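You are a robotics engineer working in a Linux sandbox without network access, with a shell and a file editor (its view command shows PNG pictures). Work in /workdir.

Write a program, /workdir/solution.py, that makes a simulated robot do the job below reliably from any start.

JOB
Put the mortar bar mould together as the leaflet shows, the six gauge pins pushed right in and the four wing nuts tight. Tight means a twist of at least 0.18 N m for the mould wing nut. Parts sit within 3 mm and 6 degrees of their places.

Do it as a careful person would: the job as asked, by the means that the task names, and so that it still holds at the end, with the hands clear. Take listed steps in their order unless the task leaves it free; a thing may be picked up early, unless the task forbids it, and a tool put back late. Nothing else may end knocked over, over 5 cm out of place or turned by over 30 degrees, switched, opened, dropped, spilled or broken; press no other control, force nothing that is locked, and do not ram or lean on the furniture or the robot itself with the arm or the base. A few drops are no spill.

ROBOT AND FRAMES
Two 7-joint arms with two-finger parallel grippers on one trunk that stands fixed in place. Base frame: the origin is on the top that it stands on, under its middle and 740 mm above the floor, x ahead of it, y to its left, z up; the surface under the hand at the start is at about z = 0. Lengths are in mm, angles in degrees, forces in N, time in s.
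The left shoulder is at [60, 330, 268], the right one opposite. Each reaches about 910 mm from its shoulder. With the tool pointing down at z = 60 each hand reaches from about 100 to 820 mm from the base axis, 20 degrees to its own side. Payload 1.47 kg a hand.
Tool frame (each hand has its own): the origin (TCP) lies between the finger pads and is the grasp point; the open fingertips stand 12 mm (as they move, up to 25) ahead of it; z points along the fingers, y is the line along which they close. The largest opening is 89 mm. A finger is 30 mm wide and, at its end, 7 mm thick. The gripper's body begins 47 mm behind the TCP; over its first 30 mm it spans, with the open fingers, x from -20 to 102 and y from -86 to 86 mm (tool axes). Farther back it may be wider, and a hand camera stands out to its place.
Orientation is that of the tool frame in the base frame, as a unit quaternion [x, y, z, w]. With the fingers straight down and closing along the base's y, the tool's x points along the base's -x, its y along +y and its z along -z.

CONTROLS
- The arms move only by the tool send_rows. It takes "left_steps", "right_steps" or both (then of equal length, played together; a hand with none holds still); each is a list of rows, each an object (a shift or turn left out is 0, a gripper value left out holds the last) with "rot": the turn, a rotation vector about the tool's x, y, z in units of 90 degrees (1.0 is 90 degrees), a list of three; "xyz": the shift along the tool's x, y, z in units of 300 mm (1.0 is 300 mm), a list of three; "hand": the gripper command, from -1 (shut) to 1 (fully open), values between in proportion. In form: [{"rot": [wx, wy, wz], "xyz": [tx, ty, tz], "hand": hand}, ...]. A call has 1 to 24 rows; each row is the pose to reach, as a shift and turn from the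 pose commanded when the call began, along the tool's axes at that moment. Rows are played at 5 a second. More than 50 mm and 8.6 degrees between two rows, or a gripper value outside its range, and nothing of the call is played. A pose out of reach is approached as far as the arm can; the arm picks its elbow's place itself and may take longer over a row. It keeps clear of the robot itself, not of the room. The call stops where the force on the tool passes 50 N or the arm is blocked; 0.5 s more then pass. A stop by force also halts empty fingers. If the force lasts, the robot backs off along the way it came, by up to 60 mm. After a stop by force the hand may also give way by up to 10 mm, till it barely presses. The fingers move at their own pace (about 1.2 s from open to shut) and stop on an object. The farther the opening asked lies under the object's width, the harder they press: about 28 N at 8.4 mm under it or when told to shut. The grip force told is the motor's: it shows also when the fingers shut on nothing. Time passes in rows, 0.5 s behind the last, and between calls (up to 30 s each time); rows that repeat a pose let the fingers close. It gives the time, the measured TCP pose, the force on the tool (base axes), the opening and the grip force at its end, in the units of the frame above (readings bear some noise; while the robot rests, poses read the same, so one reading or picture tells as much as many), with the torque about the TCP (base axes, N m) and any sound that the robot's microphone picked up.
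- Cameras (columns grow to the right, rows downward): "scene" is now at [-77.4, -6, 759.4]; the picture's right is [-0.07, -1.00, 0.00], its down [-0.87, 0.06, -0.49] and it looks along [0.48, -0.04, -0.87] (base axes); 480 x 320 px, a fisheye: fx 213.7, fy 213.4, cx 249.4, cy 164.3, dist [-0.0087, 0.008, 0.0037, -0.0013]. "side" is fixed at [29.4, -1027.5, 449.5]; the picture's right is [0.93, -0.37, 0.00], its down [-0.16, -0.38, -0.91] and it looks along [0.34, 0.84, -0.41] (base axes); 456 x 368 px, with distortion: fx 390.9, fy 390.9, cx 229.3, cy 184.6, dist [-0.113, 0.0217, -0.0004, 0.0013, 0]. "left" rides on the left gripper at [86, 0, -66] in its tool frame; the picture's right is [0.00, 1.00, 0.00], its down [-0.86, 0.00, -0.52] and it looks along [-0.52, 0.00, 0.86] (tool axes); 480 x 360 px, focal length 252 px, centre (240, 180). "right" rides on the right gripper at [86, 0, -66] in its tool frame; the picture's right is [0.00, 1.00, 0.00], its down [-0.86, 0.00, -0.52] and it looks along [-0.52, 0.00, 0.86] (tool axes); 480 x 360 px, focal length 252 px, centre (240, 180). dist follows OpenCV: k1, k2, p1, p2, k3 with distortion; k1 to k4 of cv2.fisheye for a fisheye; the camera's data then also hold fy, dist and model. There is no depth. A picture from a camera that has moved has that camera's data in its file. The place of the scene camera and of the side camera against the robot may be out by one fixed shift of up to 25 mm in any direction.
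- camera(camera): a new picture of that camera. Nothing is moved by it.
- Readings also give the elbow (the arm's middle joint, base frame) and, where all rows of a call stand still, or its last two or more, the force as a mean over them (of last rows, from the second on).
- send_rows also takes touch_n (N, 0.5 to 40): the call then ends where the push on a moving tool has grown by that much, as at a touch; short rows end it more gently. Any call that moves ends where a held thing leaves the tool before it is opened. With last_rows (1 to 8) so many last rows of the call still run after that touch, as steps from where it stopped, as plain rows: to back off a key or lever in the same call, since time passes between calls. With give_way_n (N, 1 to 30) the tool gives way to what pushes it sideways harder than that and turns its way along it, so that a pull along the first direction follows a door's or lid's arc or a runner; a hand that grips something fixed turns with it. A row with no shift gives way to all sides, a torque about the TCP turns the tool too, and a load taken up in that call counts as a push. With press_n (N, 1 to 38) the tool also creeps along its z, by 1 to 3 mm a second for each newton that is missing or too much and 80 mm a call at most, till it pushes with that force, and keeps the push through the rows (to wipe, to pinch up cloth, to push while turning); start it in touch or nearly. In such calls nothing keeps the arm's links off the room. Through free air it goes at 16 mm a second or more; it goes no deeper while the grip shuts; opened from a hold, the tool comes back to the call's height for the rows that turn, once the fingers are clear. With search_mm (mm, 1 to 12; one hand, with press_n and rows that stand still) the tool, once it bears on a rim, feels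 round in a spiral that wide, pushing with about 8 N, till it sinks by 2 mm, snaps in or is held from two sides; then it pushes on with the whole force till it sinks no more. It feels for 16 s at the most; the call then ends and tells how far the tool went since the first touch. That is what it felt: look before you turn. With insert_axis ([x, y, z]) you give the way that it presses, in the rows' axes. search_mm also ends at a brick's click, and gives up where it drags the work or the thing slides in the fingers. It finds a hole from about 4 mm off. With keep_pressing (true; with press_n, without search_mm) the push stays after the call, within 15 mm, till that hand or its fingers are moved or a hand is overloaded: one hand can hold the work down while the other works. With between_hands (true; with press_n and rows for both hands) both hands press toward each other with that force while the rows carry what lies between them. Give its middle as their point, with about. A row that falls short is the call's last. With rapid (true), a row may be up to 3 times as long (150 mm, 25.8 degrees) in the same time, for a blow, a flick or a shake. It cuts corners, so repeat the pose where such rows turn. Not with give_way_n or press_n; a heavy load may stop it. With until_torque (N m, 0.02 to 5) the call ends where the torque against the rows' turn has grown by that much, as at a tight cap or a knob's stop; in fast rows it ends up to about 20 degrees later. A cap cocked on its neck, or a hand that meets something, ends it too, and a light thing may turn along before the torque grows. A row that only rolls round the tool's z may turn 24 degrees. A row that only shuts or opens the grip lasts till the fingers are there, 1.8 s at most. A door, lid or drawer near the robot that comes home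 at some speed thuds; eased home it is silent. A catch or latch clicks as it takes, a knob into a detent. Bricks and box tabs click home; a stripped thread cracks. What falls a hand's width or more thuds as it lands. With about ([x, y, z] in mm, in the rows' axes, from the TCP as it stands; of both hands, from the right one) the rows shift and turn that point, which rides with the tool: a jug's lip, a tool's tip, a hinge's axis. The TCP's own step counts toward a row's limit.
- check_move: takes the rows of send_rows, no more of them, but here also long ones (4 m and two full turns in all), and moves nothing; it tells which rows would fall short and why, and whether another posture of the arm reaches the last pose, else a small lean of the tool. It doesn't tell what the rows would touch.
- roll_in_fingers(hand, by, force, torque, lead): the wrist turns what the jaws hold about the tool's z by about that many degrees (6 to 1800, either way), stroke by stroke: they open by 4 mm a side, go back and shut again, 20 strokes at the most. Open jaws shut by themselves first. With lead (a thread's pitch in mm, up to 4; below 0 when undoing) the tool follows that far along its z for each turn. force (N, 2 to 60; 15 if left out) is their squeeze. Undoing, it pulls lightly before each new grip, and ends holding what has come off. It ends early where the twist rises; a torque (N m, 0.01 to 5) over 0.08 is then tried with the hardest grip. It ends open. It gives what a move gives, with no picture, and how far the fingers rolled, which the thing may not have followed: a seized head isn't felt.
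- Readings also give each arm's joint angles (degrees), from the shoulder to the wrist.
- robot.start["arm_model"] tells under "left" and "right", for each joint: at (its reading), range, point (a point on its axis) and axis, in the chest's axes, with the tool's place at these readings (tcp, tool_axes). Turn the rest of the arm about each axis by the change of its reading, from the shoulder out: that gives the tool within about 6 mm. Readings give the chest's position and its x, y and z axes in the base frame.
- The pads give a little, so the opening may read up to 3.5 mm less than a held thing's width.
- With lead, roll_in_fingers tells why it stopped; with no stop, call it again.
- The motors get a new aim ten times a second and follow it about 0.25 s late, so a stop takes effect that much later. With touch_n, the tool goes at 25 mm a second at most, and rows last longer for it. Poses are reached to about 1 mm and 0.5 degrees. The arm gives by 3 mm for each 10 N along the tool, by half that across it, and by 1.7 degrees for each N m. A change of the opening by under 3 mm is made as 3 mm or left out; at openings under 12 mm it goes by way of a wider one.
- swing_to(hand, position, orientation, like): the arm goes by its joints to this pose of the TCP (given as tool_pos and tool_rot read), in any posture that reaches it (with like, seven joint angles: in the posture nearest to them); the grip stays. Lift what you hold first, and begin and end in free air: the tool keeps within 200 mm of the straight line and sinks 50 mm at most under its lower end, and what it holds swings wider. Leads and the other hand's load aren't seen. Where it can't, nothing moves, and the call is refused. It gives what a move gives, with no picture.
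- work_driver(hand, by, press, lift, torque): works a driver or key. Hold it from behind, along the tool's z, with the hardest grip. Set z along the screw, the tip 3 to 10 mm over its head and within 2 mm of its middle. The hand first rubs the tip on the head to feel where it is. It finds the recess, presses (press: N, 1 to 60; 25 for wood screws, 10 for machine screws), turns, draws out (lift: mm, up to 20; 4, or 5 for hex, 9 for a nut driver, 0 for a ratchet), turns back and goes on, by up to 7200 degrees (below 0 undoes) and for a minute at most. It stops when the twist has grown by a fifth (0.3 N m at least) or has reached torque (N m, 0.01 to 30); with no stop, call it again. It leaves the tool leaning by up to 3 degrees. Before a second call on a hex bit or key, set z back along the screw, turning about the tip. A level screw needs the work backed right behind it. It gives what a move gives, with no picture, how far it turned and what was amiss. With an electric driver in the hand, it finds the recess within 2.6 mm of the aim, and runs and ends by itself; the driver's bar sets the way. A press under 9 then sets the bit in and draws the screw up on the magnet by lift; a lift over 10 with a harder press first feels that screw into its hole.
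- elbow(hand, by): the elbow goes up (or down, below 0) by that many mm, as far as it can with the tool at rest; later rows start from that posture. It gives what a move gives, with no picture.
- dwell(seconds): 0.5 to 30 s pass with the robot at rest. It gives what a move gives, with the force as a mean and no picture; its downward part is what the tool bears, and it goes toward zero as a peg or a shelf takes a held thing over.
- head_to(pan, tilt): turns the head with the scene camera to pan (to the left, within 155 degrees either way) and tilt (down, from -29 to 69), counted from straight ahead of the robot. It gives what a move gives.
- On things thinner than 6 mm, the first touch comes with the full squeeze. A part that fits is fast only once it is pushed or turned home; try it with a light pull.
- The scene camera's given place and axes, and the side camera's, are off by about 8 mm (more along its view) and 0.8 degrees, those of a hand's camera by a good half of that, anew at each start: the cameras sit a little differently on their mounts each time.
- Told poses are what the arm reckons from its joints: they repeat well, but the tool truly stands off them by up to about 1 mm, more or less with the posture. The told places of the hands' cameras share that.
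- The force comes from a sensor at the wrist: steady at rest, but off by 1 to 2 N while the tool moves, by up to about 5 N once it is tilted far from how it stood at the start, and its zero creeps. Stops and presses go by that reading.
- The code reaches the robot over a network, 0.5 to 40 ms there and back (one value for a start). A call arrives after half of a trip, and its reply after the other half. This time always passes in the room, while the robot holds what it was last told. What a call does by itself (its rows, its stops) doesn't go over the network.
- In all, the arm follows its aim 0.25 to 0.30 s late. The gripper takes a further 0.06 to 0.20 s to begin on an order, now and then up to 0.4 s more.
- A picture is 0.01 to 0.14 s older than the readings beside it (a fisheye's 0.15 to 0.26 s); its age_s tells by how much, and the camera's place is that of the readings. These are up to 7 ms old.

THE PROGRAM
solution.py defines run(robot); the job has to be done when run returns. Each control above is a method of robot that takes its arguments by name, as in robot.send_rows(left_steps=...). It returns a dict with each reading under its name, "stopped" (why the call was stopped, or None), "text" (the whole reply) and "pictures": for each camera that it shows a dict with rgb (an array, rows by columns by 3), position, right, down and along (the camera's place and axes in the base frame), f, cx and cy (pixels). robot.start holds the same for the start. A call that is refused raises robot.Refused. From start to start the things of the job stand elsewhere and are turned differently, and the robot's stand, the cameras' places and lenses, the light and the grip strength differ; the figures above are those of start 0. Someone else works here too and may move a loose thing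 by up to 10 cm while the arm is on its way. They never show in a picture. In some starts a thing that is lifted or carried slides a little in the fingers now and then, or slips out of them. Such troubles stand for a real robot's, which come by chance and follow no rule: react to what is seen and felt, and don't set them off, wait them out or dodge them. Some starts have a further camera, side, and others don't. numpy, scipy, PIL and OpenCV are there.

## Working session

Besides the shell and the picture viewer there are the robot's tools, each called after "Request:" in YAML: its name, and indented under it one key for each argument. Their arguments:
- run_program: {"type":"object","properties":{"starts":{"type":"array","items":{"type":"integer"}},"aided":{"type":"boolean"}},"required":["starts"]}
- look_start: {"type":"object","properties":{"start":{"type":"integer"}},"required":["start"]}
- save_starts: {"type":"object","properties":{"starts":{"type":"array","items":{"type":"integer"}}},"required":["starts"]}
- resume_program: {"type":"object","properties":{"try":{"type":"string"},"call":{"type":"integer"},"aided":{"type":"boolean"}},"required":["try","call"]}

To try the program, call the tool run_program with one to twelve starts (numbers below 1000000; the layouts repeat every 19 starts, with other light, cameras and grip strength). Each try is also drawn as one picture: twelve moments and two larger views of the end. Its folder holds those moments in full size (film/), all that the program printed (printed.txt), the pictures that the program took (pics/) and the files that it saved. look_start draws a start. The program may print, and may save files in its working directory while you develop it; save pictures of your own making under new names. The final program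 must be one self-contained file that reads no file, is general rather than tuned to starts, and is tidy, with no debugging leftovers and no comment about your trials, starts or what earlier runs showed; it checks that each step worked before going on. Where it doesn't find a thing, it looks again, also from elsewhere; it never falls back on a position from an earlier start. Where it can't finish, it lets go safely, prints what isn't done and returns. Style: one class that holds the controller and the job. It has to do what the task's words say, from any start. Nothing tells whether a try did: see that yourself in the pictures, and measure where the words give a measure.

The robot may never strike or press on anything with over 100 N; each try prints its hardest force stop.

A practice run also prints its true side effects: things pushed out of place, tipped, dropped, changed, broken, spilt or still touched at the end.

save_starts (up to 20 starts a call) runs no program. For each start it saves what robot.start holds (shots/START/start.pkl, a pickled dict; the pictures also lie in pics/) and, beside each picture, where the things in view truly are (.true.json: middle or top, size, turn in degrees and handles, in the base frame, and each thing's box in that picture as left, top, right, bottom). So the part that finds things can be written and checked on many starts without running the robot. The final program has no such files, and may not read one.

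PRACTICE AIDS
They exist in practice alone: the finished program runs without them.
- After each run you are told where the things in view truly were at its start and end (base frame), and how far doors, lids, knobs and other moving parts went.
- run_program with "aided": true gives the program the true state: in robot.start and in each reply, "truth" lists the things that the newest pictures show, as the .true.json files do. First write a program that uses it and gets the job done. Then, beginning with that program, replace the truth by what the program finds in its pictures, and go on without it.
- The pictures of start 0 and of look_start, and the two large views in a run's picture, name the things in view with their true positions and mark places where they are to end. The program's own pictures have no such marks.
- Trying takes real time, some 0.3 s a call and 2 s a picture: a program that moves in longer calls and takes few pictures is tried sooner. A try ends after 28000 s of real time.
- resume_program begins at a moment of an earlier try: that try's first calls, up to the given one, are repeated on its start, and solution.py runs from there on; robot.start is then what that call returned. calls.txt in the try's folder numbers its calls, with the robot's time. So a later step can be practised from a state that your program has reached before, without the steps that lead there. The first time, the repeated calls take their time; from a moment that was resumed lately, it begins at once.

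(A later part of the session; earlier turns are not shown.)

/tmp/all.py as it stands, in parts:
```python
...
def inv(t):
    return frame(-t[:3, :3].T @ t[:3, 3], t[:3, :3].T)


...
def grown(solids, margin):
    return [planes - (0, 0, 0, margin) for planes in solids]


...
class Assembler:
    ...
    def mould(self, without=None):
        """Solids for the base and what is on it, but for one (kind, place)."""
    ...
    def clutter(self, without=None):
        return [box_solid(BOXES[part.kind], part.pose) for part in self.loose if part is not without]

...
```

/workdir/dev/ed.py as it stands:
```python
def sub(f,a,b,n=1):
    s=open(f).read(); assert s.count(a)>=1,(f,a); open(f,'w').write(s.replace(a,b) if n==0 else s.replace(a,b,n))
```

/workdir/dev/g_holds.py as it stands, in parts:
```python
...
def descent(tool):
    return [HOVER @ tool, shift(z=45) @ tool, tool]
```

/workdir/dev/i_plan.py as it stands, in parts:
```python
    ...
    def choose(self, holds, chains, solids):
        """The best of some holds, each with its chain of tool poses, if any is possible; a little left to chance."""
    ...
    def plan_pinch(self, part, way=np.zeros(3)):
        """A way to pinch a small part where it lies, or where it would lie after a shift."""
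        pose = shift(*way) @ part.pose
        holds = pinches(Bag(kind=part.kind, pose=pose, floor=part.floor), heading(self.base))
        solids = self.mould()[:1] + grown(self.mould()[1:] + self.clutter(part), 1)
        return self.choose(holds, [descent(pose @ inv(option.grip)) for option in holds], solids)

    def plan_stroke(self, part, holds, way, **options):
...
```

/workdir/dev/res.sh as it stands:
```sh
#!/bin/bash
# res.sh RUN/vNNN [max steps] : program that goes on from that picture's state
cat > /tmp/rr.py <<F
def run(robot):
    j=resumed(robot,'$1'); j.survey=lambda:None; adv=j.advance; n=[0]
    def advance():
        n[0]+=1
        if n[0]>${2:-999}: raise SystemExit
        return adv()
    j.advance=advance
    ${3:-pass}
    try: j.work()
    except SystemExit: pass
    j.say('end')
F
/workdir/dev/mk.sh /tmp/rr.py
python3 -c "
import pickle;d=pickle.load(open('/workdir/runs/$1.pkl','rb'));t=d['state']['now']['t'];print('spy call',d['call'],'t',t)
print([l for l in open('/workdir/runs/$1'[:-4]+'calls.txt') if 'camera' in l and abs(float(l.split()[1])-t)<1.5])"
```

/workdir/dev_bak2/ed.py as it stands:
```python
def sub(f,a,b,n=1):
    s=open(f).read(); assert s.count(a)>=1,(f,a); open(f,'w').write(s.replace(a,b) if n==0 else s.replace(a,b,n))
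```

```bash
cd /workdir/dev; cat i_work.py i_xfit.py
```

```text
    # ------------------------------------------------------------ picking up and setting down

    def move(self, goal, **options):
        stopped = self.glide(goal, **options)
        if stopped:
            raise Mishap(f'a move was cut short: {stopped}')

    def locate(self, part):
        """Look for a part where it was seen last; forget it if it is no longer there."""
        view, solids = self.look(), self.mould() + self.clutter(part)
        self.mask_bench(view)
        part.misses += 1
        seen = fit_flat(view, part.kind, part.pose, solids, (4, 4, 4, 0.3), (7, 5, 3, 2, 1.5))
        if part.kind in HALF and bar_merit(view, part.kind, seen.pose, solids, 1) > 0.45:
            part.pose = seen.pose
            return part
        self.loose = [other for other in self.loose if other is not part]
        self.take_stock(view, part.spot)
        other = next((other for other in self.loose if np.linalg.norm(other.spot - part.spot) < 12), None)
        if part.kind not in HALF and seen.score > max(0.65, other.score + 0.1 if other else 0):
            part.pose = seen.pose
            self.loose = [rest for rest in self.loose if rest is not other] + [part]
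            return part
        if other is not None and stance(other) == stance(part):
            twins = [other.pose] + [other.pose @ turn(z=180)] * (part.kind in ('wall', 'nut'))
            other.pose, other.misses = min(twins, key=lambda pose: swing_angle(pose, part.pose)), part.misses
            if swing_angle(other.pose, part.pose) < 20:
                return other
        self.leads.append(part.spot)
        raise Mishap(f'the {part.kind} is not where it was')

    def level_wings(self, pose, option):
        """Press a lying nut level by the roots of its wings, since slanted ones twist out from between the pads."""
        goal = pose @ inv(option.grip)
        edge = carry(goal, (-15 * np.sign(option.pitch), 0, fingertip(17)))
        press = shift(*(carry(pose, (0, 0, 6.5)) - edge)) @ goal
        self.jaws(17)
        self.move(shift(z=14) @ press, step=8)
        self.glide(press, step=2, touch_n=6)
        self.move(shift(z=10) @ press, step=2)
        self.jaws(option.opening)
        self.move(shift(z=15) @ goal, step=8)

    def grasp(self, pick):
        """Go to a part, look closely and shut the fingers on it."""
        option = pick.hold
        self.use(pick.hand)
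        self.jaws(option.opening + 20)
        self.travel(pick.joints, HOVER @ pick.part.pose @ inv(option.grip))
        part = self.locate(pick.part)
        solids = self.mould() + self.clutter(part)
        if not np.isfinite(self.takes(self.hand, [option], [part.pose], grown(solids, -2))[0][0, 0]):
            raise Mishap(f'something is in the way of the {part.kind}')
        self.jaws(option.opening)
        self.move(shift(z=40) @ part.pose @ inv(option.grip), step=20, rest=1)
        view = self.look()
        self.mask_bench(view)
        guesses = [] if part.kind in HALF else find_brass(view, self.base, solids, part.spot)
        guesses = [guess.pose for guess in guesses + [part] if guess.kind == part.kind
                   and gap(guess.pose, part.pose) < 8 and swing_angle(guess.pose, part.pose) < 20]
        seen = max((fit_flat(view, part.kind, pose, solids, (3, 3, 4, 0.3), (6, 4, 3, 2, 1.5)) for pose in guesses),
                   key=lambda found: found.score)
        if part.kind == 'plate' and groove_side(view, seen.pose) < 0:
            part.pose = seen.pose @ turn(z=180)
            raise Mishap('the plate stands the other way round')
        if seen.score < 0.4:
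            raise Mishap(f'the {part.kind} is not clear to see')
        part.pose = seen.pose
        goal = part.pose @ inv(option.grip)
        self.move(shift(z=32) @ goal, step=10)
        if stance(part) == 'lying nut' and option.final:
            self.level_wings(part.pose, option)
        self.move(goal, step=5, touch_n=6)
        # Fingers that have little way left to go can't flick a small part off if it slips.
        width = self.jaws(0 if part.kind in HALF else option.width - 3.2)
        if abs(width - option.width) > 2.5 or not self.is_holding():
            self.jaws(option.opening)
            raise Mishap(f'the {part.kind} was not caught')
        return part

    def take_up(self, part, option):
        self.loose = [other for other in self.loose if other is not part]
        self.loads[self.hand] = Bag(**vars(option), kind=part.kind, stance=stance(part), misses=part.misses,
                                    tries=0, astray=False)
        self.load.grip = self.load.taken = inv(self.tool()) @ part.pose
        self.move(HOVER @ self.aim, step=15)

    def pick_up(self, pick):
        self.take_up(self.grasp(pick), pick.hold)
        self.sight_load(self.look(), fresh=True)

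    def drag(self, pick):
        part = self.grasp(pick)
        part.pose = part.pose @ pick.slide
        part.spot = middle(part.kind, part.pose)
        self.glide(part.pose @ inv(pick.hold.grip), step=5, touch_n=15)
        self.jaws(pick.hold.opening)
        self.move(HOVER @ self.aim)

    def retrieve(self, part):
        """Get a small part that can't be taken in the usual ways out into the open."""
        self.loose = [other for other in self.loose if other is not part]
        self.leads.append(part.spot)
        self.look_down(part.spot)
        near = [other for other in self.loose if other.kind not in HALF and np.linalg.norm(other.spot - part.spot) < 25]
        if not near:
            raise Mishap(f'the {part.kind} is not where it was')
        part = near[0]
        pick = self.plan_retrieval(part)
        goal = part.pose @ inv(pick.hold.grip)
        self.use(pick.hand)
        self.jaws(pick.hold.opening)
        self.travel(pick.joints, HOVER @ goal)
        self.move(shift(z=45) @ goal, step=15)
        if pick.way is None:
            self.move(goal, step=4, touch_n=6)
            if self.jaws(0) < 4:
                raise Mishap(f'the {part.kind} was not caught')
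            outward = (part.spot - self.base[:3, 3])[:2]
            if not part.floor and np.linalg.norm(outward) < 150:
                step = shift(*10 * unit(outward), 2)
                self.move(step @ goal, step=2, touch_n=12)
                part.pose = step @ part.pose
            self.take_up(part, pick.hold)
            self.load.astray = True
        else:
            self.move(shift(z=4) @ goal, step=5, touch_n=6)
            self.glide(shift(*pick.way) @ goal, step=3, **pick.options)
            self.loose = [other for other in self.loose if other is not part]
            self.leads.append(part.spot + pick.way)
            self.move(HOVER @ self.aim, step=15)

    def make_room(self, kind):
        """Before the parts of a kind go on, pull the base a little aside if it stands too cramped."""
        pull = self.plan_pull() if self.pulls < 4 else None
        if pull is None:
            self.roomy.add(kind)
            return
        self.pulls += 1
        self.use(pull.hand)
        self.jaws(30)
        self.travel(pull.joints, HOVER @ self.base @ pull.tool)
        self.sight_mould(self.look())
        self.move(shift(z=20) @ self.base @ pull.tool, step=15)
        self.move(self.base @ pull.tool, step=5, touch_n=6)
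        self.jaws(0)
        self.glide(shift(*pull.way) @ self.aim, step=3, touch_n=30)
        self.aims[self.hand], self.base, self.base_lost = self.tool(), pull.end, True
        self.jaws(30)
        self.move(HOVER @ self.aim, step=15)

    def let_go(self):
        load, self.loads[self.hand] = self.load, None
        self.jaws(load.opening)

    def set_aside(self):
        """Set the load down on a free spot, to take it anew."""
        load, spot = self.load, self.plan_relay()
        self.travel(spot.joints, HOVER @ spot.pose @ inv(load.grip))
        self.sight_load(self.look())
        self.move(shift(z=12) @ spot.pose @ inv(load.grip), step=15)
        self.glide(shift(z=-0.3) @ spot.pose @ inv(load.grip), step=1, touch_n=4)
        self.let_go()
        self.loose.append(Bag(kind=load.kind, pose=spot.pose, spot=middle(load.kind, spot.pose), trust=0.8,
                              score=0.0, floor=0.0, misses=max(load.misses - 1, 0)))
        self.move(HOVER @ self.aim)

    # ------------------------------------------------------------ fitting the parts

    def place_of_load(self, seat):
        return inv(seat) @ self.tool() @ self.load.grip

    def line_up(self, pose, back):
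        """Bring the load to a pose by way of a point just before it, where the arm's sag is taken out."""
        goal = pose @ inv(self.load.grip)
        self.move(shift(*back) @ goal, step=12)
        self.aims[self.hand] = self.tool()
        self.move(goal, step=5, rest=2)

    def wiggle(self, way, depth, radius, **options):
        """Go depth along the z of a frame while weaving across it, so that a part slips off any rim."""
        rows = np.arange(1, 25)
        weave = radius * np.sin(2 * np.pi * rows[:, None] / (8, 6, 12)) * (1, 1, 0.35)
        return self.play([way @ flat(*sway, depth * row / 24) @ inv(way) @ self.aim
                          for row, sway in zip(rows, weave)], **options)

    def wrench(self):
        return np.concatenate([self.reading('ft_force'), self.reading('wrist_torque')])

    def ease(self, free):
        """Shift and turn away from what pushes the load sideways; free is the wrench with nothing touched."""
        x, y, _, _, _, twist = self.wrench() - free
        spot = self.aim[:3, 3]
        step = np.clip((0.25 * x, 0.25 * y, 3 * twist), (-1, -1, -0.5), (1, 1, 0.5))
        self.move(shift(*spot) @ flat(*step) @ shift(*-spot) @ self.aim)

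    def deliver(self):
        """Bring the load to the handiest free seat, or else to a spot from where it can go there."""
        load = self.load
        seats, costs, joints = self.puts(self.hand, load.kind, [load])
        costs = costs[0] + self.effort(self.hand, joints[0])
        load.tries += 1
        if load.astray or load.tries > 3 or not np.isfinite(costs.min()):
            self.set_aside()
            return False
        i, spin = seats[costs.argmin()]
        above = approach(load.kind, self.seat(load.kind, i) @ turn(z=spin), load.grip)[0]
        self.travel(joints[0, costs.argmin()], above)
        view = self.look()
        self.sight_load(view)
        self.sight_mould(view)
        if load.astray:
            raise Mishap(f'the {load.kind} has slid in the fingers')
        put_in = {'pin': self.insert_pin, 'nut': self.start_nut}.get(load.kind, self.lower_bar)
        put_in(self.seat(load.kind, i) @ turn(z=spin))
        self.fitted[load.kind].add(i)
        return True

    def level_bar(self, seat):
        """If the bar has swivelled in the fingers, raise its low end; tells the height of the other above the seat."""
        aim, load, grip = self.aim, self.load, self.load.grip
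        self.sight_load(self.look())
        self.aims[self.hand] = aim
        if abs(self.place_of_load(seat)[0, 3]) > 4.5:
            load.grip = grip
        place = self.place_of_load(seat)
        tilt = rotvec(place)[1]
        end = carry(place, (-np.sign(tilt) * HALF[load.kind][0] * 0.92, 0, 0))
        if abs(tilt) > 1:
            self.move(seat @ shift(*end) @ turn(y=-tilt) @ shift(*-end) @ inv(seat) @ self.aim, step=1.2)
        return end[2]

    def sink_bar(self, seat, free, entry):
        """Work a bar down stage by stage; tells whether it came to rest on the base."""
        low_stops = 0
        for _ in range(14):
            height = self.place_of_load(seat)[2, 3]
            stopped = self.wiggle(seat @ DOWN, min(height + 4, 4 if height > entry - 6 else 11), 1.1, touch_n=9)
            height = self.level_bar(seat)
            low_stops += bool(stopped and height < 5)
            if stopped and height < 2 or low_stops == 2:
                return True
            if height > entry - 2.5:
                return False
            if stopped:
                self.move(shift(z=2.5) @ self.aim, step=1, rest=2)
            self.ease(free)
        return False

    def lower_bar(self, seat):
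        load = self.load
        entry = STUD_TOP - BASE_TOP if load.kind == 'plate' else BAR_HEIGHT
        self.line_up(shift(z=entry + 1.5) @ seat, 5 * UP)
        free = self.wrench()
        self.wiggle(seat @ DOWN, 4.5, 1.3 + 0.3 * load.tries)
        if not self.sink_bar(seat, free, entry):
            for _ in range(int((entry + 14 - self.place_of_load(seat)[2, 3]) / 11)):
                self.wiggle(seat @ DOWN, -11, 0.8)
            raise Mishap(f'the {load.kind} did not go in')
        if load.kind == 'plate':
            self.move(shift(*-seat[:3, 1] * (1.8 + self.place_of_load(seat)[1, 3])) @ self.aim, step=1, rest=1)
        self.let_go()
        self.move(HOVER @ self.aim, step=20)

    def feel_in(self, way, start, depth):
        """From start, work a small load by depth along the z of way into its seat; tells whether it went in."""
        for x, y in ((0, 0), (1.2, 0), (-1.2, 0), (0, 1.2), (0, -1.2)):
            self.line_up(way @ shift(x, y) @ inv(way) @ start, -4 * way[:3, 2])
            self.wiggle(way, 4.5, 1.5, touch_n=8)
            for attempt in range(5):
                gone = (self.tool() @ self.load.grip - start)[:3, 3] @ way[:3, 2]
                if gone > depth - (1.5 if attempt < 2 else 3.5):
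                    return True
                if attempt == 4 or (attempt and gone < 4.5):
                    break
                self.wiggle(way, depth + 1 - gone, 0.8, touch_n=6)
            self.wiggle(way, -gone - 2, 0.5)
        return False

    def insert_pin(self, seat):
        self.move(approach('pin', seat, self.load.grip)[1], step=15)
        if not self.feel_in(seat @ turn(y=90), seat @ shift(x=-25.5), 24.5):
            self.load.astray = True
            raise Mishap('the pin did not go in')
        grip = self.load.grip
        self.let_go()
        self.push_pin(seat, grip)

    def push_pin(self, seat, grip):
        """Push a pin home with the edge of the shut fingers, turned as they would be to hold it at grip."""
        edge = carry(inv(grip), [(x, 0, fingertip(0) - z) for x in (-15.1, 15.1) for z in range(25)])
        home = seat @ shift(x=-16 - edge[np.abs(edge[:, 2]) < 6.5, 0].max()) @ inv(grip)
        self.move(shift(*-10 * seat[:3, 0]) @ home, step=10)
        self.jaws(0)
        self.glide(shift(*4 * seat[:3, 0]) @ home, step=1, touch_n=7)
        if (home - self.tool())[:3, 3] @ seat[:3, 0] > 2:
            self.wiggle(seat @ turn(y=90), 12, 0.8, touch_n=10)
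        self.move(shift(*-10 * seat[:3, 0]) @ home, step=10)
        self.move(shift(z=80) @ self.aim)

    def start_nut(self, seat):
        place = inv(self.base) @ seat
        self.move(shift(z=36) @ seat @ inv(self.load.grip), step=15, rest=1)
        self.sight_mould(self.look(), needed=False)
        seat = self.base @ place
        if not self.feel_in(seat @ DOWN, shift(z=STUD_TOP - MOULD_TOP + 1.5) @ seat, 8.5):
            self.load.astray = True
            raise Mishap('the nut did not go onto its stud')
        self.let_go()
        self.move(HOVER @ self.aim, step=20)

    # ------------------------------------------------------------ tightening

    def roll(self, start, was, to, step=22.0, **options):
        """Turn the tool about its axis, between angles counted from start; tells the angle that it got to."""
        count = int(abs(to - was) / step) + 1
        sink = np.linspace(0, max(to - was, 0) / 150, count + 1)
        stopped = self.play([start @ turn(z=angle) @ shift(z=depth)
                             for angle, depth in zip(np.linspace(was, to, count + 1), sink)][step < 8:], **options)
        if stopped and 'torque' not in stopped:
            raise Mishap(f'the turn was cut short: {stopped}')
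        return (heading(inv(start) @ self.tool()) + 60) % 360 - 60 if stopped else to

    def twist(self):
        return self.reading('wrist_torque')[2]

    def screw_down(self, start, angle):
        """Half turns with the hub between the pads till the nut bears, then small steps till it is tight."""
        bearing, unloaded = False, []
        for _ in range(22):
            unloaded.append(self.twist())
            if abs(self.jaws(0) - 12) > 2.5:
                raise Mishap('the nut was not caught')
            if not bearing and angle < 180:
                angle = self.roll(start, angle, 180, until_torque=0.15)
                bearing = angle != 180
            for _ in range(int(min(205 - angle, 70) / 5) if bearing else 0):
                angle = self.roll(start, angle, angle + 5, step=1.3)
                if self.twist() - np.mean(unloaded) > TIGHT:
                    self.jaws(NUT_CLEAR)
                    return
            bearing = self.twist() - np.mean(unloaded) > 0.12
            self.jaws(NUT_CLEAR)
            if angle > 160:
                angle = self.roll(start, angle, angle - 180)
        raise Mishap('the nut does not get tight')

    def feel_wings(self):
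        """How high the nut that was just turned stands, by a touch on its wings."""
        above = shift(z=30) @ self.aim
        self.move(above, step=10)
        self.jaws(0)
        self.glide(shift(z=-19) @ above, step=1.5, touch_n=3)
        height = self.tool()[2, 3] - fingertip(0)
        self.move(shift(z=50) @ above)
        return height

    def tighten(self, i):
        plan = self.plan_turning(i)
        if not np.isfinite(plan.cost):
            raise Mishap('no room to turn the nut')
        self.use(plan.hand)
        self.jaws(NUT_CLEAR)
        self.travel(plan.joints, HOVER @ self.seat('nut', i) @ turn(z=plan.yaw) @ TURNING)
        view = self.look()
        self.sight_mould(view)
        nut = self.sight_nut(view, i)
        start = self.seat('nut', i) @ turn(z=plan.yaw) @ TURNING
        angle = self.roll(HOVER @ start, 0, (heading(start) - heading(nut) + 15) % 180 - 15)
        self.move(shift(z=25) @ start @ turn(z=angle), step=25)
        self.move(start @ turn(z=angle), step=5, touch_n=6)
        self.screw_down(start, angle)
        if abs(self.feel_wings() - MOULD_TOP - BOXES['nut'][5]) > 3:
            raise Mishap('the nut is not down on the plate')
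        self.tight.add(i)
        if len(self.tight) == COUNT['nut']:
            self.inspected.clear()
        return True
```

```bash
cd /workdir/dev; cat i_yjob.py z_dev.py; cat t24.py
```

```text
    # ------------------------------------------------------------ the job

    def recover(self):
        """After a mishap, get the hand straight up into free air."""
        for _ in range(3):
            spheres = self.bulk(self.reading('width'), self.load)
            rise = TRAVEL_FLOOR + 15 - (carry(self.tool(), spheres[:, :3])[:, 2] - spheres[:, 3]).min()
            if self.load is None and rise > 0:
                self.jaws(min(self.reading('width') + 12, WIDE))
            if rise <= 0 or not self.glide(shift(z=rise + 1) @ self.aim, step=5, touch_n=20):
                return
            if self.load:
                self.lose(self.tool())
                self.let_go()

    def persist(self, step, *arguments, tries=16):
        """Repeat a step till it tells that it is done, getting clear and looking again after each mishap."""
        upset = False
        for _ in range(tries):
            try:
                if upset:
                    self.recover()
                if self.base_lost:
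                    self.find_mould()
                upset = False
                if step(*arguments) is not False:
                    return
            except (Mishap, ValueError, cv2.error, self.robot.Refused) as mishap:
                self.note(mishap)
                upset = True
        raise Mishap(f'{step.__name__} did not succeed')

    @staticmethod
    def note(mishap):
        print('Trying again:', mishap)

    def ready_hand(self, hand):
        self.use(hand)
        self.calibrate()

    def fit_next(self, kind):
        """One go at bringing another part of a kind to its seat."""
        if self.load is None:
            if self.leads:
                self.search(lambda: all(self.missing(other) <= 0 for other in COUNT), limit=4)
            pick = self.plan(kind)
            awkward = [part for part in self.loose if part.kind == kind and kind not in HALF]
            if pick is None and awkward:
                self.retrieve(awkward[self.dice.integers(len(awkward))])
                return False
            if pick is None:
                self.loose = [part for part in self.loose if part.kind != kind]
                self.search(lambda: self.missing(kind) <= 0)
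                return False
            if pick.slide is not None:
                self.drag(pick)
                return False
            self.pick_up(pick)
        return self.deliver()

    def press_home(self, i):
        holds = [option for option in HOLDS['pin'] if option.final]
        chains = [[approach('pin', self.seat('pin', i), option.grip)] for option in holds]
        rated = {hand: self.rate_holds(hand, holds, chains, self.mould(('pin', i)) + self.clutter()) for hand in HANDS}
        hand = min(HANDS, key=lambda hand: rated[hand][0].min())
        k = rated[hand][0].argmin()
        if not np.isfinite(rated[hand][0][k, 0]):
            raise Mishap('no room to push the pin')
        self.use(hand)
        self.jaws(0)
        self.travel(rated[hand][1][k, 0], chains[k][0][0])
        self.sight_mould(self.look())
        for pose in approach('pin', self.seat('pin', i), holds[k].grip)[1:3]:
            self.move(pose, step=10, touch_n=8)
        self.push_pin(self.seat('pin', i), holds[k].grip)

    def inspect_pins(self, side):
        """Look at the pins of one end plate, and push in one that stands out."""
        plate = self.base @ PLACES['plate'][side]
        view = self.look_at(carry(plate, (0, -6, 20)), (200, 250), (12, 28), lambda pose: abs(
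            carry(inv(plate), (pose @ CAMERA_MOUNT)[:3, 3])[1] + 30) / 20 + 2 * abs(pose[:3, 0] @ plate[:3, 0]))
        self.sight_mould(view)
        for i in sorted(self.fitted['pin'] & set(range(3 * side, 3 * side + 3))):
            if self.sight_pin(view, i) > 1.5:
                self.press_home(i)
                return False
        self.inspected.add(side)
        return True

    def next_step(self):
        """The first thing on the leaflet that is still to do."""
        for kind in COUNT:
            if self.load and self.load.kind != kind and len(self.fitted[kind]) < COUNT[kind]:
                return self.set_aside,
            if kind not in self.roomy:
                return self.make_room, kind
            if len(self.fitted[kind]) < COUNT[kind]:
                return self.fit_next, kind
            if kind == 'pin' and len(self.inspected) < 2:
                return self.inspect_pins, min({0, 1} - self.inspected)
        slack = [i for i in (0, 3, 1, 2) if i not in self.tight]
        return (self.tighten, slack[0]) if slack else None

    def advance(self):
        step, *arguments = self.next_step()
        return step(*arguments)

    def withdraw(self):
        """Set down what is still held, and raise the hand."""
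        for step in (self.recover, self.set_aside, self.park):
            try:
                if self.load or step != self.set_aside:
                    self.persist(step, tries=3)
            except Mishap as mishap:
                print(mishap)

    def survey(self):
        self.persist(self.get_bearings, tries=4)
        for hand in HANDS[::-1]:
            self.persist(self.ready_hand, hand, tries=4)
        self.persist(self.read_leaflet, tries=4)
        self.persist(self.search, lambda: all(self.missing(kind) <= 0 for kind in COUNT), tries=4)

    def work(self):
        try:
            self.survey()
            for _ in range(60):
                if self.next_step() is None:
                    break
                self.persist(self.advance)
        except Mishap as mishap:
            print('Giving up:', mishap)
        self.withdraw()
        undone = [f'{COUNT[kind] - len(places)} x {kind} not fitted' for kind, places in self.fitted.items()
                  if len(places) < COUNT[kind]]
        undone += ['pins not checked'] * (len(self.inspected) < 2)
        undone += [f'{4 - len(self.tight)} x nut not tight'] * (len(self.tight) < 4)
        print('Not done: ' + ', '.join(undone) if undone else 'The mould is assembled and its nuts are tight.')

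import pickle, time, os, copy, traceback
np.set_printoptions(precision=2,suppress=True,linewidth=200)
NAMES={'plate':'end plate','wall':'mould wall','pin':'gauge pin','nut':'mould wing nut'}
class Spy:
    "logs pictures, states and truth for offline work"
    def __init__(s,robot):
        s.r=robot; s.Refused=robot.Refused; s.start=robot.start; s.truth=robot.start.get('truth'); s.job=None; s.n=0; s.T=time.time(); s.calls=0; s.f=open('trace.txt','w')
    def __getattr__(s,name):
        def call(**k):
            s.calls+=1
            try: o=getattr(s.r,name)(**k)
            except s.r.Refused as e:
                print(s.calls,name,'REFUSED',e,np.round(k.get('like',[])),np.round(k.get('position',[])),file=s.f,flush=True); raise
            j=s.job
            if name=='camera':
                s.truth=o.get('truth'); s.n+=1
                where=[f.name for f in traceback.extract_stack() if f.name not in('call','look','<module>')][-3:]
                pickle.dump(dict(picture=o['pictures'][k['camera']],camera=k['camera'],truth=s.truth,state=j.snapshot(),where=where,call=s.calls),open(f'v{s.n:03d}.pkl','wb'))
                print(s.calls,'camera',k['camera'],f'v{s.n:03d}',where,file=s.f,flush=True)
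            elif name!='check_move':
                h=j.hand; extra=[l for l in o['text'].split('\n') if (':' not in l[:26] or l.startswith(('sound','heard'))) and 'joints allow' not in l and not l.startswith('stopped')]
                print(s.calls,name,h,len(k.get(h+'_steps',[])),{a:b for a,b in k.items() if a in('touch_n','press_n','search_mm','until_torque','give_way_n')},'t',o['t'],o[h+'_tool_pos'],'F',o[h+'_ft_force'],'T',o[h+'_wrist_torque'],'w',o[h+'_width'],o[h+'_grip_force'],'q',np.round(o[h+'_joint angles']).astype(int).tolist(),(o['stopped'] or '')[:90],extra or '',file=s.f,flush=True)
            return o
        return call
class Dev(Assembler):
    def snapshot(s):
        d={k:v for k,v in vars(s).items() if k not in('robot','now','dice') and not callable(v)}
        d['now']={k:v for k,v in s.now.items() if k not in('pictures','truth')}
        return d
    def say(s,*a):
        print('   #',*a,f"[{s.robot.calls} t={s.now['t']} real={time.time()-s.robot.T:.0f}]",file=s.robot.f,flush=True)
    def truth(s,kind,spot):
        L=[t for t in s.robot.truth or [] if t['name']==NAMES.get(kind,'mould base')]
        if L:
            t=min(L,key=lambda t:np.linalg.norm(np.array(t['centre'])-spot)); return np.array(t['centre']),t['yaw'],t['tilt']
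    def err(s,kind,pose):
        t=s.truth(kind,middle(kind,pose) if kind in BOXES else pose[:3,3])
        if t is None: return 'unseen'
        m=middle(kind,pose) if kind in BOXES else pose[:3,3]
        return f"err{np.round(m-t[0],1)} yaw{wrap(heading(pose)-t[1]-90*(kind=='plate'),180):.1f} tilt{t[2]}"
    def sight_load(s,view,fresh=False):
        g=s.load.grip
        try: r=super().sight_load(view,fresh)
        except Mishap as m: s.say(m); raise
        d=s.load.grip; p=np.array([s.load.pad[0],0,s.load.pad[1]]); e=d@inv(g)
        print('   # load',s.load.kind,f'{r.score:.2f}',r.count,'ASTRAY '+str(r.x.round(1)) if s.load.astray else '','same' if d is g else np.append(carry(e,p)-p,rotvec(e)).round(1),s.err(s.load.kind,view.tool@d),file=s.robot.f,flush=True); return r
    def fit_mould(s,view,pose):
        r=super().fit_mould(view,pose); print('   # mould',f'{r.score:.2f}',r.count,r.x.round(2),s.err('base',r.base),file=s.robot.f,flush=True); return r
    def note(s,m):
        print('   # MISHAP',repr(m)[:150],[f.name for f in traceback.extract_tb(m.__traceback__)][3:],file=s.robot.f,flush=True)
        if not isinstance(m,Mishap): traceback.print_exc(file=s.robot.f)
    def advance(s):
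        st=s.next_step(); r=super().advance(); print('   # STEP',st[0].__name__,st[1:],r,s.now['t'],file=s.robot.f,flush=True); return r
    def pick_up(s,p):
        print('   # PICK',p.hand,stance(p.part),p.part.spot.round(),p.hold.pitch,p.hold.opening,p.hold.final,round(p.cost,1),file=s.robot.f,flush=True); return super().pick_up(p)
    def set_aside(s):
        s.say('ASIDE',s.load.stance,s.load.astray,s.load.tries); return super().set_aside()
    def drag(s,p):
        s.say('DRAG',p.part.kind); return super().drag(p)
    def feel_wings(s):
        r=super().feel_wings(); s.say('wings',round(r,1)); return r
    def plan_pull(s):
        r=super().plan_pull()
        if r: s.say('PULL',r.hand,r.stud,r.way.round(),(r.end[:2,3]-s.base[:2,3]).round(),round(heading(inv(s.base)@r.end)),r.cramped)
        return r
    def find_mould(s):
        s.fit_mould=lambda *a:Assembler.fit_mould(s,*a)
        try: super().find_mould()
        finally: del s.fit_mould
        s.say('FOUND',s.base[:2,3].round(1),round(heading(s.base),1),s.err('base',s.base))
    def retrieve(s,p):
        s.say('RETRIEVE',stance(p),p.spot.round(),p.floor,p.misses); return super().retrieve(p)
    def plan_retrieval(s,p):
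        r=super().plan_retrieval(p); s.say('HOW',stance(p),p.spot.round(),r.hand,r.hold.pitch,r.hold.opening,np.round(r.hold.pad),r.way); return r
    def level_bar(s,seat):
        r=super().level_bar(seat); print('   # height',round(r,1),file=s.robot.f); return r
    def sight_nut(s,v,i):
        r=super().sight_nut(v,i); print('   # nut',i,r[2,3].round(1),s.err('nut',r),file=s.robot.f); return r
    def sight_pin(s,v,i):
        r=super().sight_pin(v,i); print('   # pin',i,round(r,1),s.err('pin',s.seat('pin',i)),file=s.robot.f); return r
def resumed(robot,path):
    spy=Spy(robot); j=Dev.__new__(Dev); vars(j).update(pickle.load(open('/workdir/runs/'+path+'.pkl','rb'))['state']); [vars(j).setdefault(*kv) for kv in dict(home=j.base,roomy={k for k in COUNT if j.fitted[k]},pulls=0,margin=0.,spilt=True,tints={h:(.3,5.) for h in HANDS}).items()]; [vars(p).setdefault('floor',0.) for p in j.loose]; j.robot=spy; spy.job=j; j.dice=np.random.default_rng(0); j.now=robot.start; j.skew=dict(j.offsets); j.aims={h:j.tool(h) for h in HANDS}; return j
def tell(j,w=''):
    print(w,j.reading('tool_pos'),'F',j.reading('ft_force'),'T',j.reading('wrist_torque'),'w',j.reading('width'),(j.now['stopped'] or '')[:230])
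def true(j,kind):
    j.look(); p=j.tool()[:3,3]; L=[t for t in j.robot.truth if t['name']==NAMES[kind]]
    if L: t=min(L,key=lambda t:np.linalg.norm(np.array(t['centre'])-p)); print('   truth',t['centre'],t['yaw'],t['tilt'],t.get('foot_top_z'))
"pinch / rake plans for parts lying on the base"
from t4lib import *
rng=np.random.default_rng(int(sys.argv[1]))
for n in range(int(sys.argv[2])):
    s=rng.integers(19); j=setup(s); j.loose=[]; j.say=lambda *a:0
    kind=['pin','nut','nut'][n%3]
    j.fitted['plate']={0,1}; j.fitted['wall']={0,1,2,3}; j.fitted['pin']=set(range(6)) if kind=='nut' else {0,4}
    rest={0:PIN_LYING,1:NUT_LYING,2:np.eye(4)}[n%3]
    while True:
        p=j.base@flat(rng.uniform(-100,100),rng.uniform(-105,105),rng.uniform(0,360),BASE_TOP)@rest
        pts=carry(p,SHAPES[kind].points)
        if clearance(pts[None],np.zeros(len(pts)),j.mould()[1:])[0]>0.2 and np.all(np.abs(carry(inv(j.base),middle(kind,p))[:2])<(99,105)): break
    part=Bag(kind=kind,pose=p,spot=middle(kind,p),floor=BASE_TOP,misses=0,trust=.8); j.loose=[part]
    t=time.time()
    try: r=j.plan_retrieval(part)
    except Mishap: r=None
    print(s,stance(part),carry(inv(j.base),part.spot).round(),round(heading(inv(j.base)@p)),None if r is None else (r.hand,r.hold.pitch,float(r.hold.opening),r.way),f'{time.time()-t:.0f}s',flush=True)
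```

```bash
cd /workdir/dev; python3 - <<'E'
from ed import sub
sub('i_plan.py','''        solids = self.mould()[:1] + grown(self.mould()[1:] + self.clutter(part), 1)
        return self.choose(holds, [descent(pose @ inv(option.grip)) for option in holds], solids)
''','''        chains = [descent(pose @ inv(option.grip)) for option in holds]
        base, *others = self.mould() + self.clutter(part)
        return self.choose(holds, chains, [base] + grown(others, 1)) or self.choose(holds, chains, [base] + others)
''')
E
./res.sh 030_start9/v186 9 "j.inspected.clear(); j.leads=[]"
```

```text
spy call 837 t 1476.0
['836 1476.0 s camera\n']
```

Request:
resume_program:
  try: "030_start9"
  call: 836
  aided: true

```text
start 9: the program ran to its end; ended at 1674 s after 121 calls; force stops 0; side effects: none; picture: runs/039_start9/film.png
truly, at the start (base frame, mm): mould base middle [465.0, -18.0, 33.0], turned -179.0 degrees; end plate middle [643.0, 115.0, 20.0], turned -175.0 degrees; gauge pin middle [653.0, -109.0, 7.0], turned 167.0 degrees; gauge pin middle [704.0, -23.0, 7.0], turned -33.0 degrees; gauge pin middle [752.0, -169.0, 7.0], turned 14.0 degrees; mould wall middle [794.0, 207.0, 20.0], turned 108.0 degrees; mould wall middle [861.0, 18.0, 20.0], turned 169.0 degrees; end plate middle [290.0, 17.0, 20.0], turned 170.0 degrees; gauge pin middle [166.0, -153.0, 7.0], turned -1.0 degrees; gauge pin middle [316.0, -139.0, 7.0], turned 17.0 degrees; mould wall middle [225.0, 224.0, 20.0], turned 100.0 degrees; mould wall middle [100.0, -16.0, 20.0], turned 75.0 degrees; mould wing nut middle [480.0, -175.0, 6.0], turned 29.0 degrees; mould wing nut middle [684.0, -196.0, 11.0], turned -157.0 degrees; mould wing nut middle [334.0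, -188.0, 6.0], turned 100.0 degrees; mould wing nut middle [240.0, -185.0, 6.0], turned -43.0 degrees
truly, at the end (base frame, mm): mould base middle [465.0, -18.0, 33.0], turned -179.0 degrees; end plate middle [379.0, -20.0, 32.0], turned 1.0 degrees; gauge pin middle [552.0, 33.0, 32.0], turned -179.0 degrees; gauge pin middle [376.0, 30.0, 32.0], turned 1.0 degrees; gauge pin middle [553.0, -67.0, 32.0], turned -179.0 degrees; mould wall middle [466.0, -93.0, 32.0], turned 1.0 degrees; mould wall middle [465.0, -43.0, 32.0], turned -179.0 degrees; end plate middle [550.0, -17.0, 32.0], turned -179.0 degrees; gauge pin middle [377.0, -70.0, 32.0], turned 1.0 degrees; gauge pin middle [376.0, -20.0, 32.0], turned 1.0 degrees; mould wall middle [464.0, 57.0, 32.0], turned -179.0 degrees; mould wall middle [464.0, 7.0, 32.0], turned 1.0 degrees; mould wing nut middle [552.0, -108.0, 69.0], turned -164.0 degrees; mould wing nut middle [549.0, 74.0, 69.0], turned -142.0 degrees; mould wing nut middle [377.0, 71.0, 69.0], turned 31.0 degrees; mould wing nut middle [380.0, -111.0, 69.0], turned 120.0 degrees
```

```bash
cd /workdir/dev; cat tr.sh; grep -n "#" ../runs/039_start9/trace.txt | cut -c1-190 | head -70
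```

```text
#!/bin/bash
# tr.sh run from to : compact trace
awk -v a=${2:-0} -v b=${3:-99999} '/^[0-9]/{n=$1} n>=a&&n<=b' /workdir/runs/$1/trace.txt | sed -E "s/ q \[[^]]*\]//; s/send_rows //; s/camera (left|right) //; s/\{\} //; s/, /,/g; s/'//g; s/ +/ /g" | cut -c1-${W:-170}
4:   # mould 0.95 400 [-0.2   1.28  0.33 -0.14  0.32  0.31 -0.03 -0.14 -0.    0.  ] err[ -0.3   0.2 -33.1] yaw-0.3 tilt0
5:   # pin 0 0.5 err[ 0.7  0.7 -0.1] yaw-0.3 tilt15
6:   # pin 1 -0.1 err[ 0.1  0.7 -0.1] yaw-0.3 tilt15
7:   # pin 2 0.9 err[ 0.4  0.7 -0.1] yaw-0.3 tilt15
8:   # STEP inspect_pins (0,) True 1480.1
12:   # mould 0.85 746 [ 0.12 -0.1  -0.02 -1.03  0.15  0.64  0.06 -0.12  0.53 -0.07] err[ -0.2   0.1 -34. ] yaw-0.3 tilt0
13:   # pin 3 -0.1 err[-0.1  0.1 -1. ] yaw-0.3 tilt7
14:   # MISHAP Mishap('a pin is missing from the mould') ['advance', 'inspect_pins', 'sight_pin', 'sight_pin', 'strike_off']
18:   # mould 0.89 825 [ 0.73  0.05 -0.05 -0.54  0.3   0.37  0.01 -0.13  0.78 -0.01] err[  0.6   0.2 -33.5] yaw-0.3 tilt0
25:   # RETRIEVE pin [342.  34.   7.] 0.0 0 [15 t=1493.1 real=17]
30:   # mould 0.87 582 [-0.3  -0.95 -0.04 -0.69  0.05  0.21  0.04 -0.04  0.23 -0.06] err[  0.3  -0.8 -33.7] yaw-0.4 tilt0
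31:   # HOW pin [340.  33.   7.] right 0 0 [-12.  24.] [-39.32  38.45   0.  ] [19 t=1497.4 real=24]
38:   # STEP fit_next ('pin',) False 1513.2
43:   # mould 0.87 658 [ 0.48  0.56  0.1  -0.63  0.35  0.45  0.03 -0.3   0.46 -0.05] err[  0.8  -0.2 -33.6] yaw-0.3 tilt0
46:   # PICK right pin [305.  68.   7.] 0 32 True 3.4
50:   # MISHAP Mishap('something is in the way of the pin') ['advance', 'fit_next', 'pick_up', 'pick_up', 'grasp']
51:   # PICK right pin [304.  67.   7.] 15 32 True 6.8
62:   # load pin 0.65 121  [-1.1 -0.  -0.   2.   0.5 -0.1] err[-0.4  0.9 -0.5] yaw0.1 tilt120
65:   # load pin 0.84 120  [ 0.9 -0.  -0.   0.4 -0.3 -0.2] err[ 0.2 -0.2  0.3] yaw-0.0 tilt122
66:   # mould 0.75 435 [-1.55  0.24 -0.04 -0.41  0.01  0.02  0.   -0.11  0.06 -0.02] err[ -0.8  -0.  -33.4] yaw-0.3 tilt0
78:   # STEP fit_next ('pin',) True 1565.2
83:   # mould 0.84 743 [ 0.85  0.22  0.05 -1.05  0.15  0.74  0.03 -0.14  0.66 -0.02] err[  0.1   0.2 -34.1] yaw-0.3 tilt0
84:   # pin 3 0.2 err[ 0.   0.2 -1.1] yaw-0.3 tilt8
85:   # pin 4 -0.0 err[ 0.4  0.2 -1.1] yaw-0.3 tilt119
86:   # pin 5 -0.0 err[-0.2  0.2 -1.1] yaw-0.3 tilt7
87:   # STEP inspect_pins (1,) True 1569.0
88:   # PICK left lying nut [264.  -6.   6.] 0 50 False 22.6
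95:   # MISHAP Mishap('the nut is not where it was') ['advance', 'fit_next', 'pick_up', 'pick_up', 'grasp', 'locate']
96:   # RETRIEVE upturned nut [267.  -6.  10.] 0.0 0 [67 t=1578.0 real=117]
101:   # mould 0.89 604 [ 1.28 -0.12  0.23 -0.65  0.2  -0.02 -0.04 -0.07  0.2   0.02] err[  1.3   0.1 -33.6] yaw-0.0 tilt0
102:   # HOW upturned nut [267.  -6.  11.] left 0 0 [ 0. 24.] [21.68 23.53  0.  ] [71 t=1582.4 real=121]
109:   # STEP fit_next ('nut',) False 1596.3
114:   # mould 0.89 700 [-1.26 -0.23 -0.06 -0.39  0.25  0.29  0.01 -0.04  0.72 -0.  ] err[  0.1  -0.1 -33.4] yaw-0.1 tilt0
117:   # PICK left lying nut [277.   8.   6.] -35 50 True 3.8
135:   # load nut 0.79 168  [-0.3 -0.  -0.  -0.1 -1.9 -0.3] err[1.3 1.  0.3] yaw0.8 tilt91
140:   # load nut 0.77 166  [-0.  -0.2 -0.   0.3  0.4 -0.5] err[ 0.2 -0.4 -1.3] yaw-12.5 tilt1
141:   # mould 0.83 394 [-0.02  0.03 -0.06 -0.49  0.07  0.37  0.05 -0.01  0.24 -0.06] err[  0.1  -0.1 -33.5] yaw-0.1 tilt0
144:   # mould 0.87 265 [ 0.42 -0.32 -0.03 -0.29  0.13  0.11  0.03 -0.15  0.3  -0.09] err[  0.5  -0.4 -33.3] yaw-0.2 tilt0
158:   # MISHAP Mishap('the nut slipped out of the fingers') ['advance', 'fit_next', 'deliver', 'start_nut', 'feel_in', 'wiggle', 'play', 'check_load']
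161:   # end [121 t=1674.3 real=256]
```

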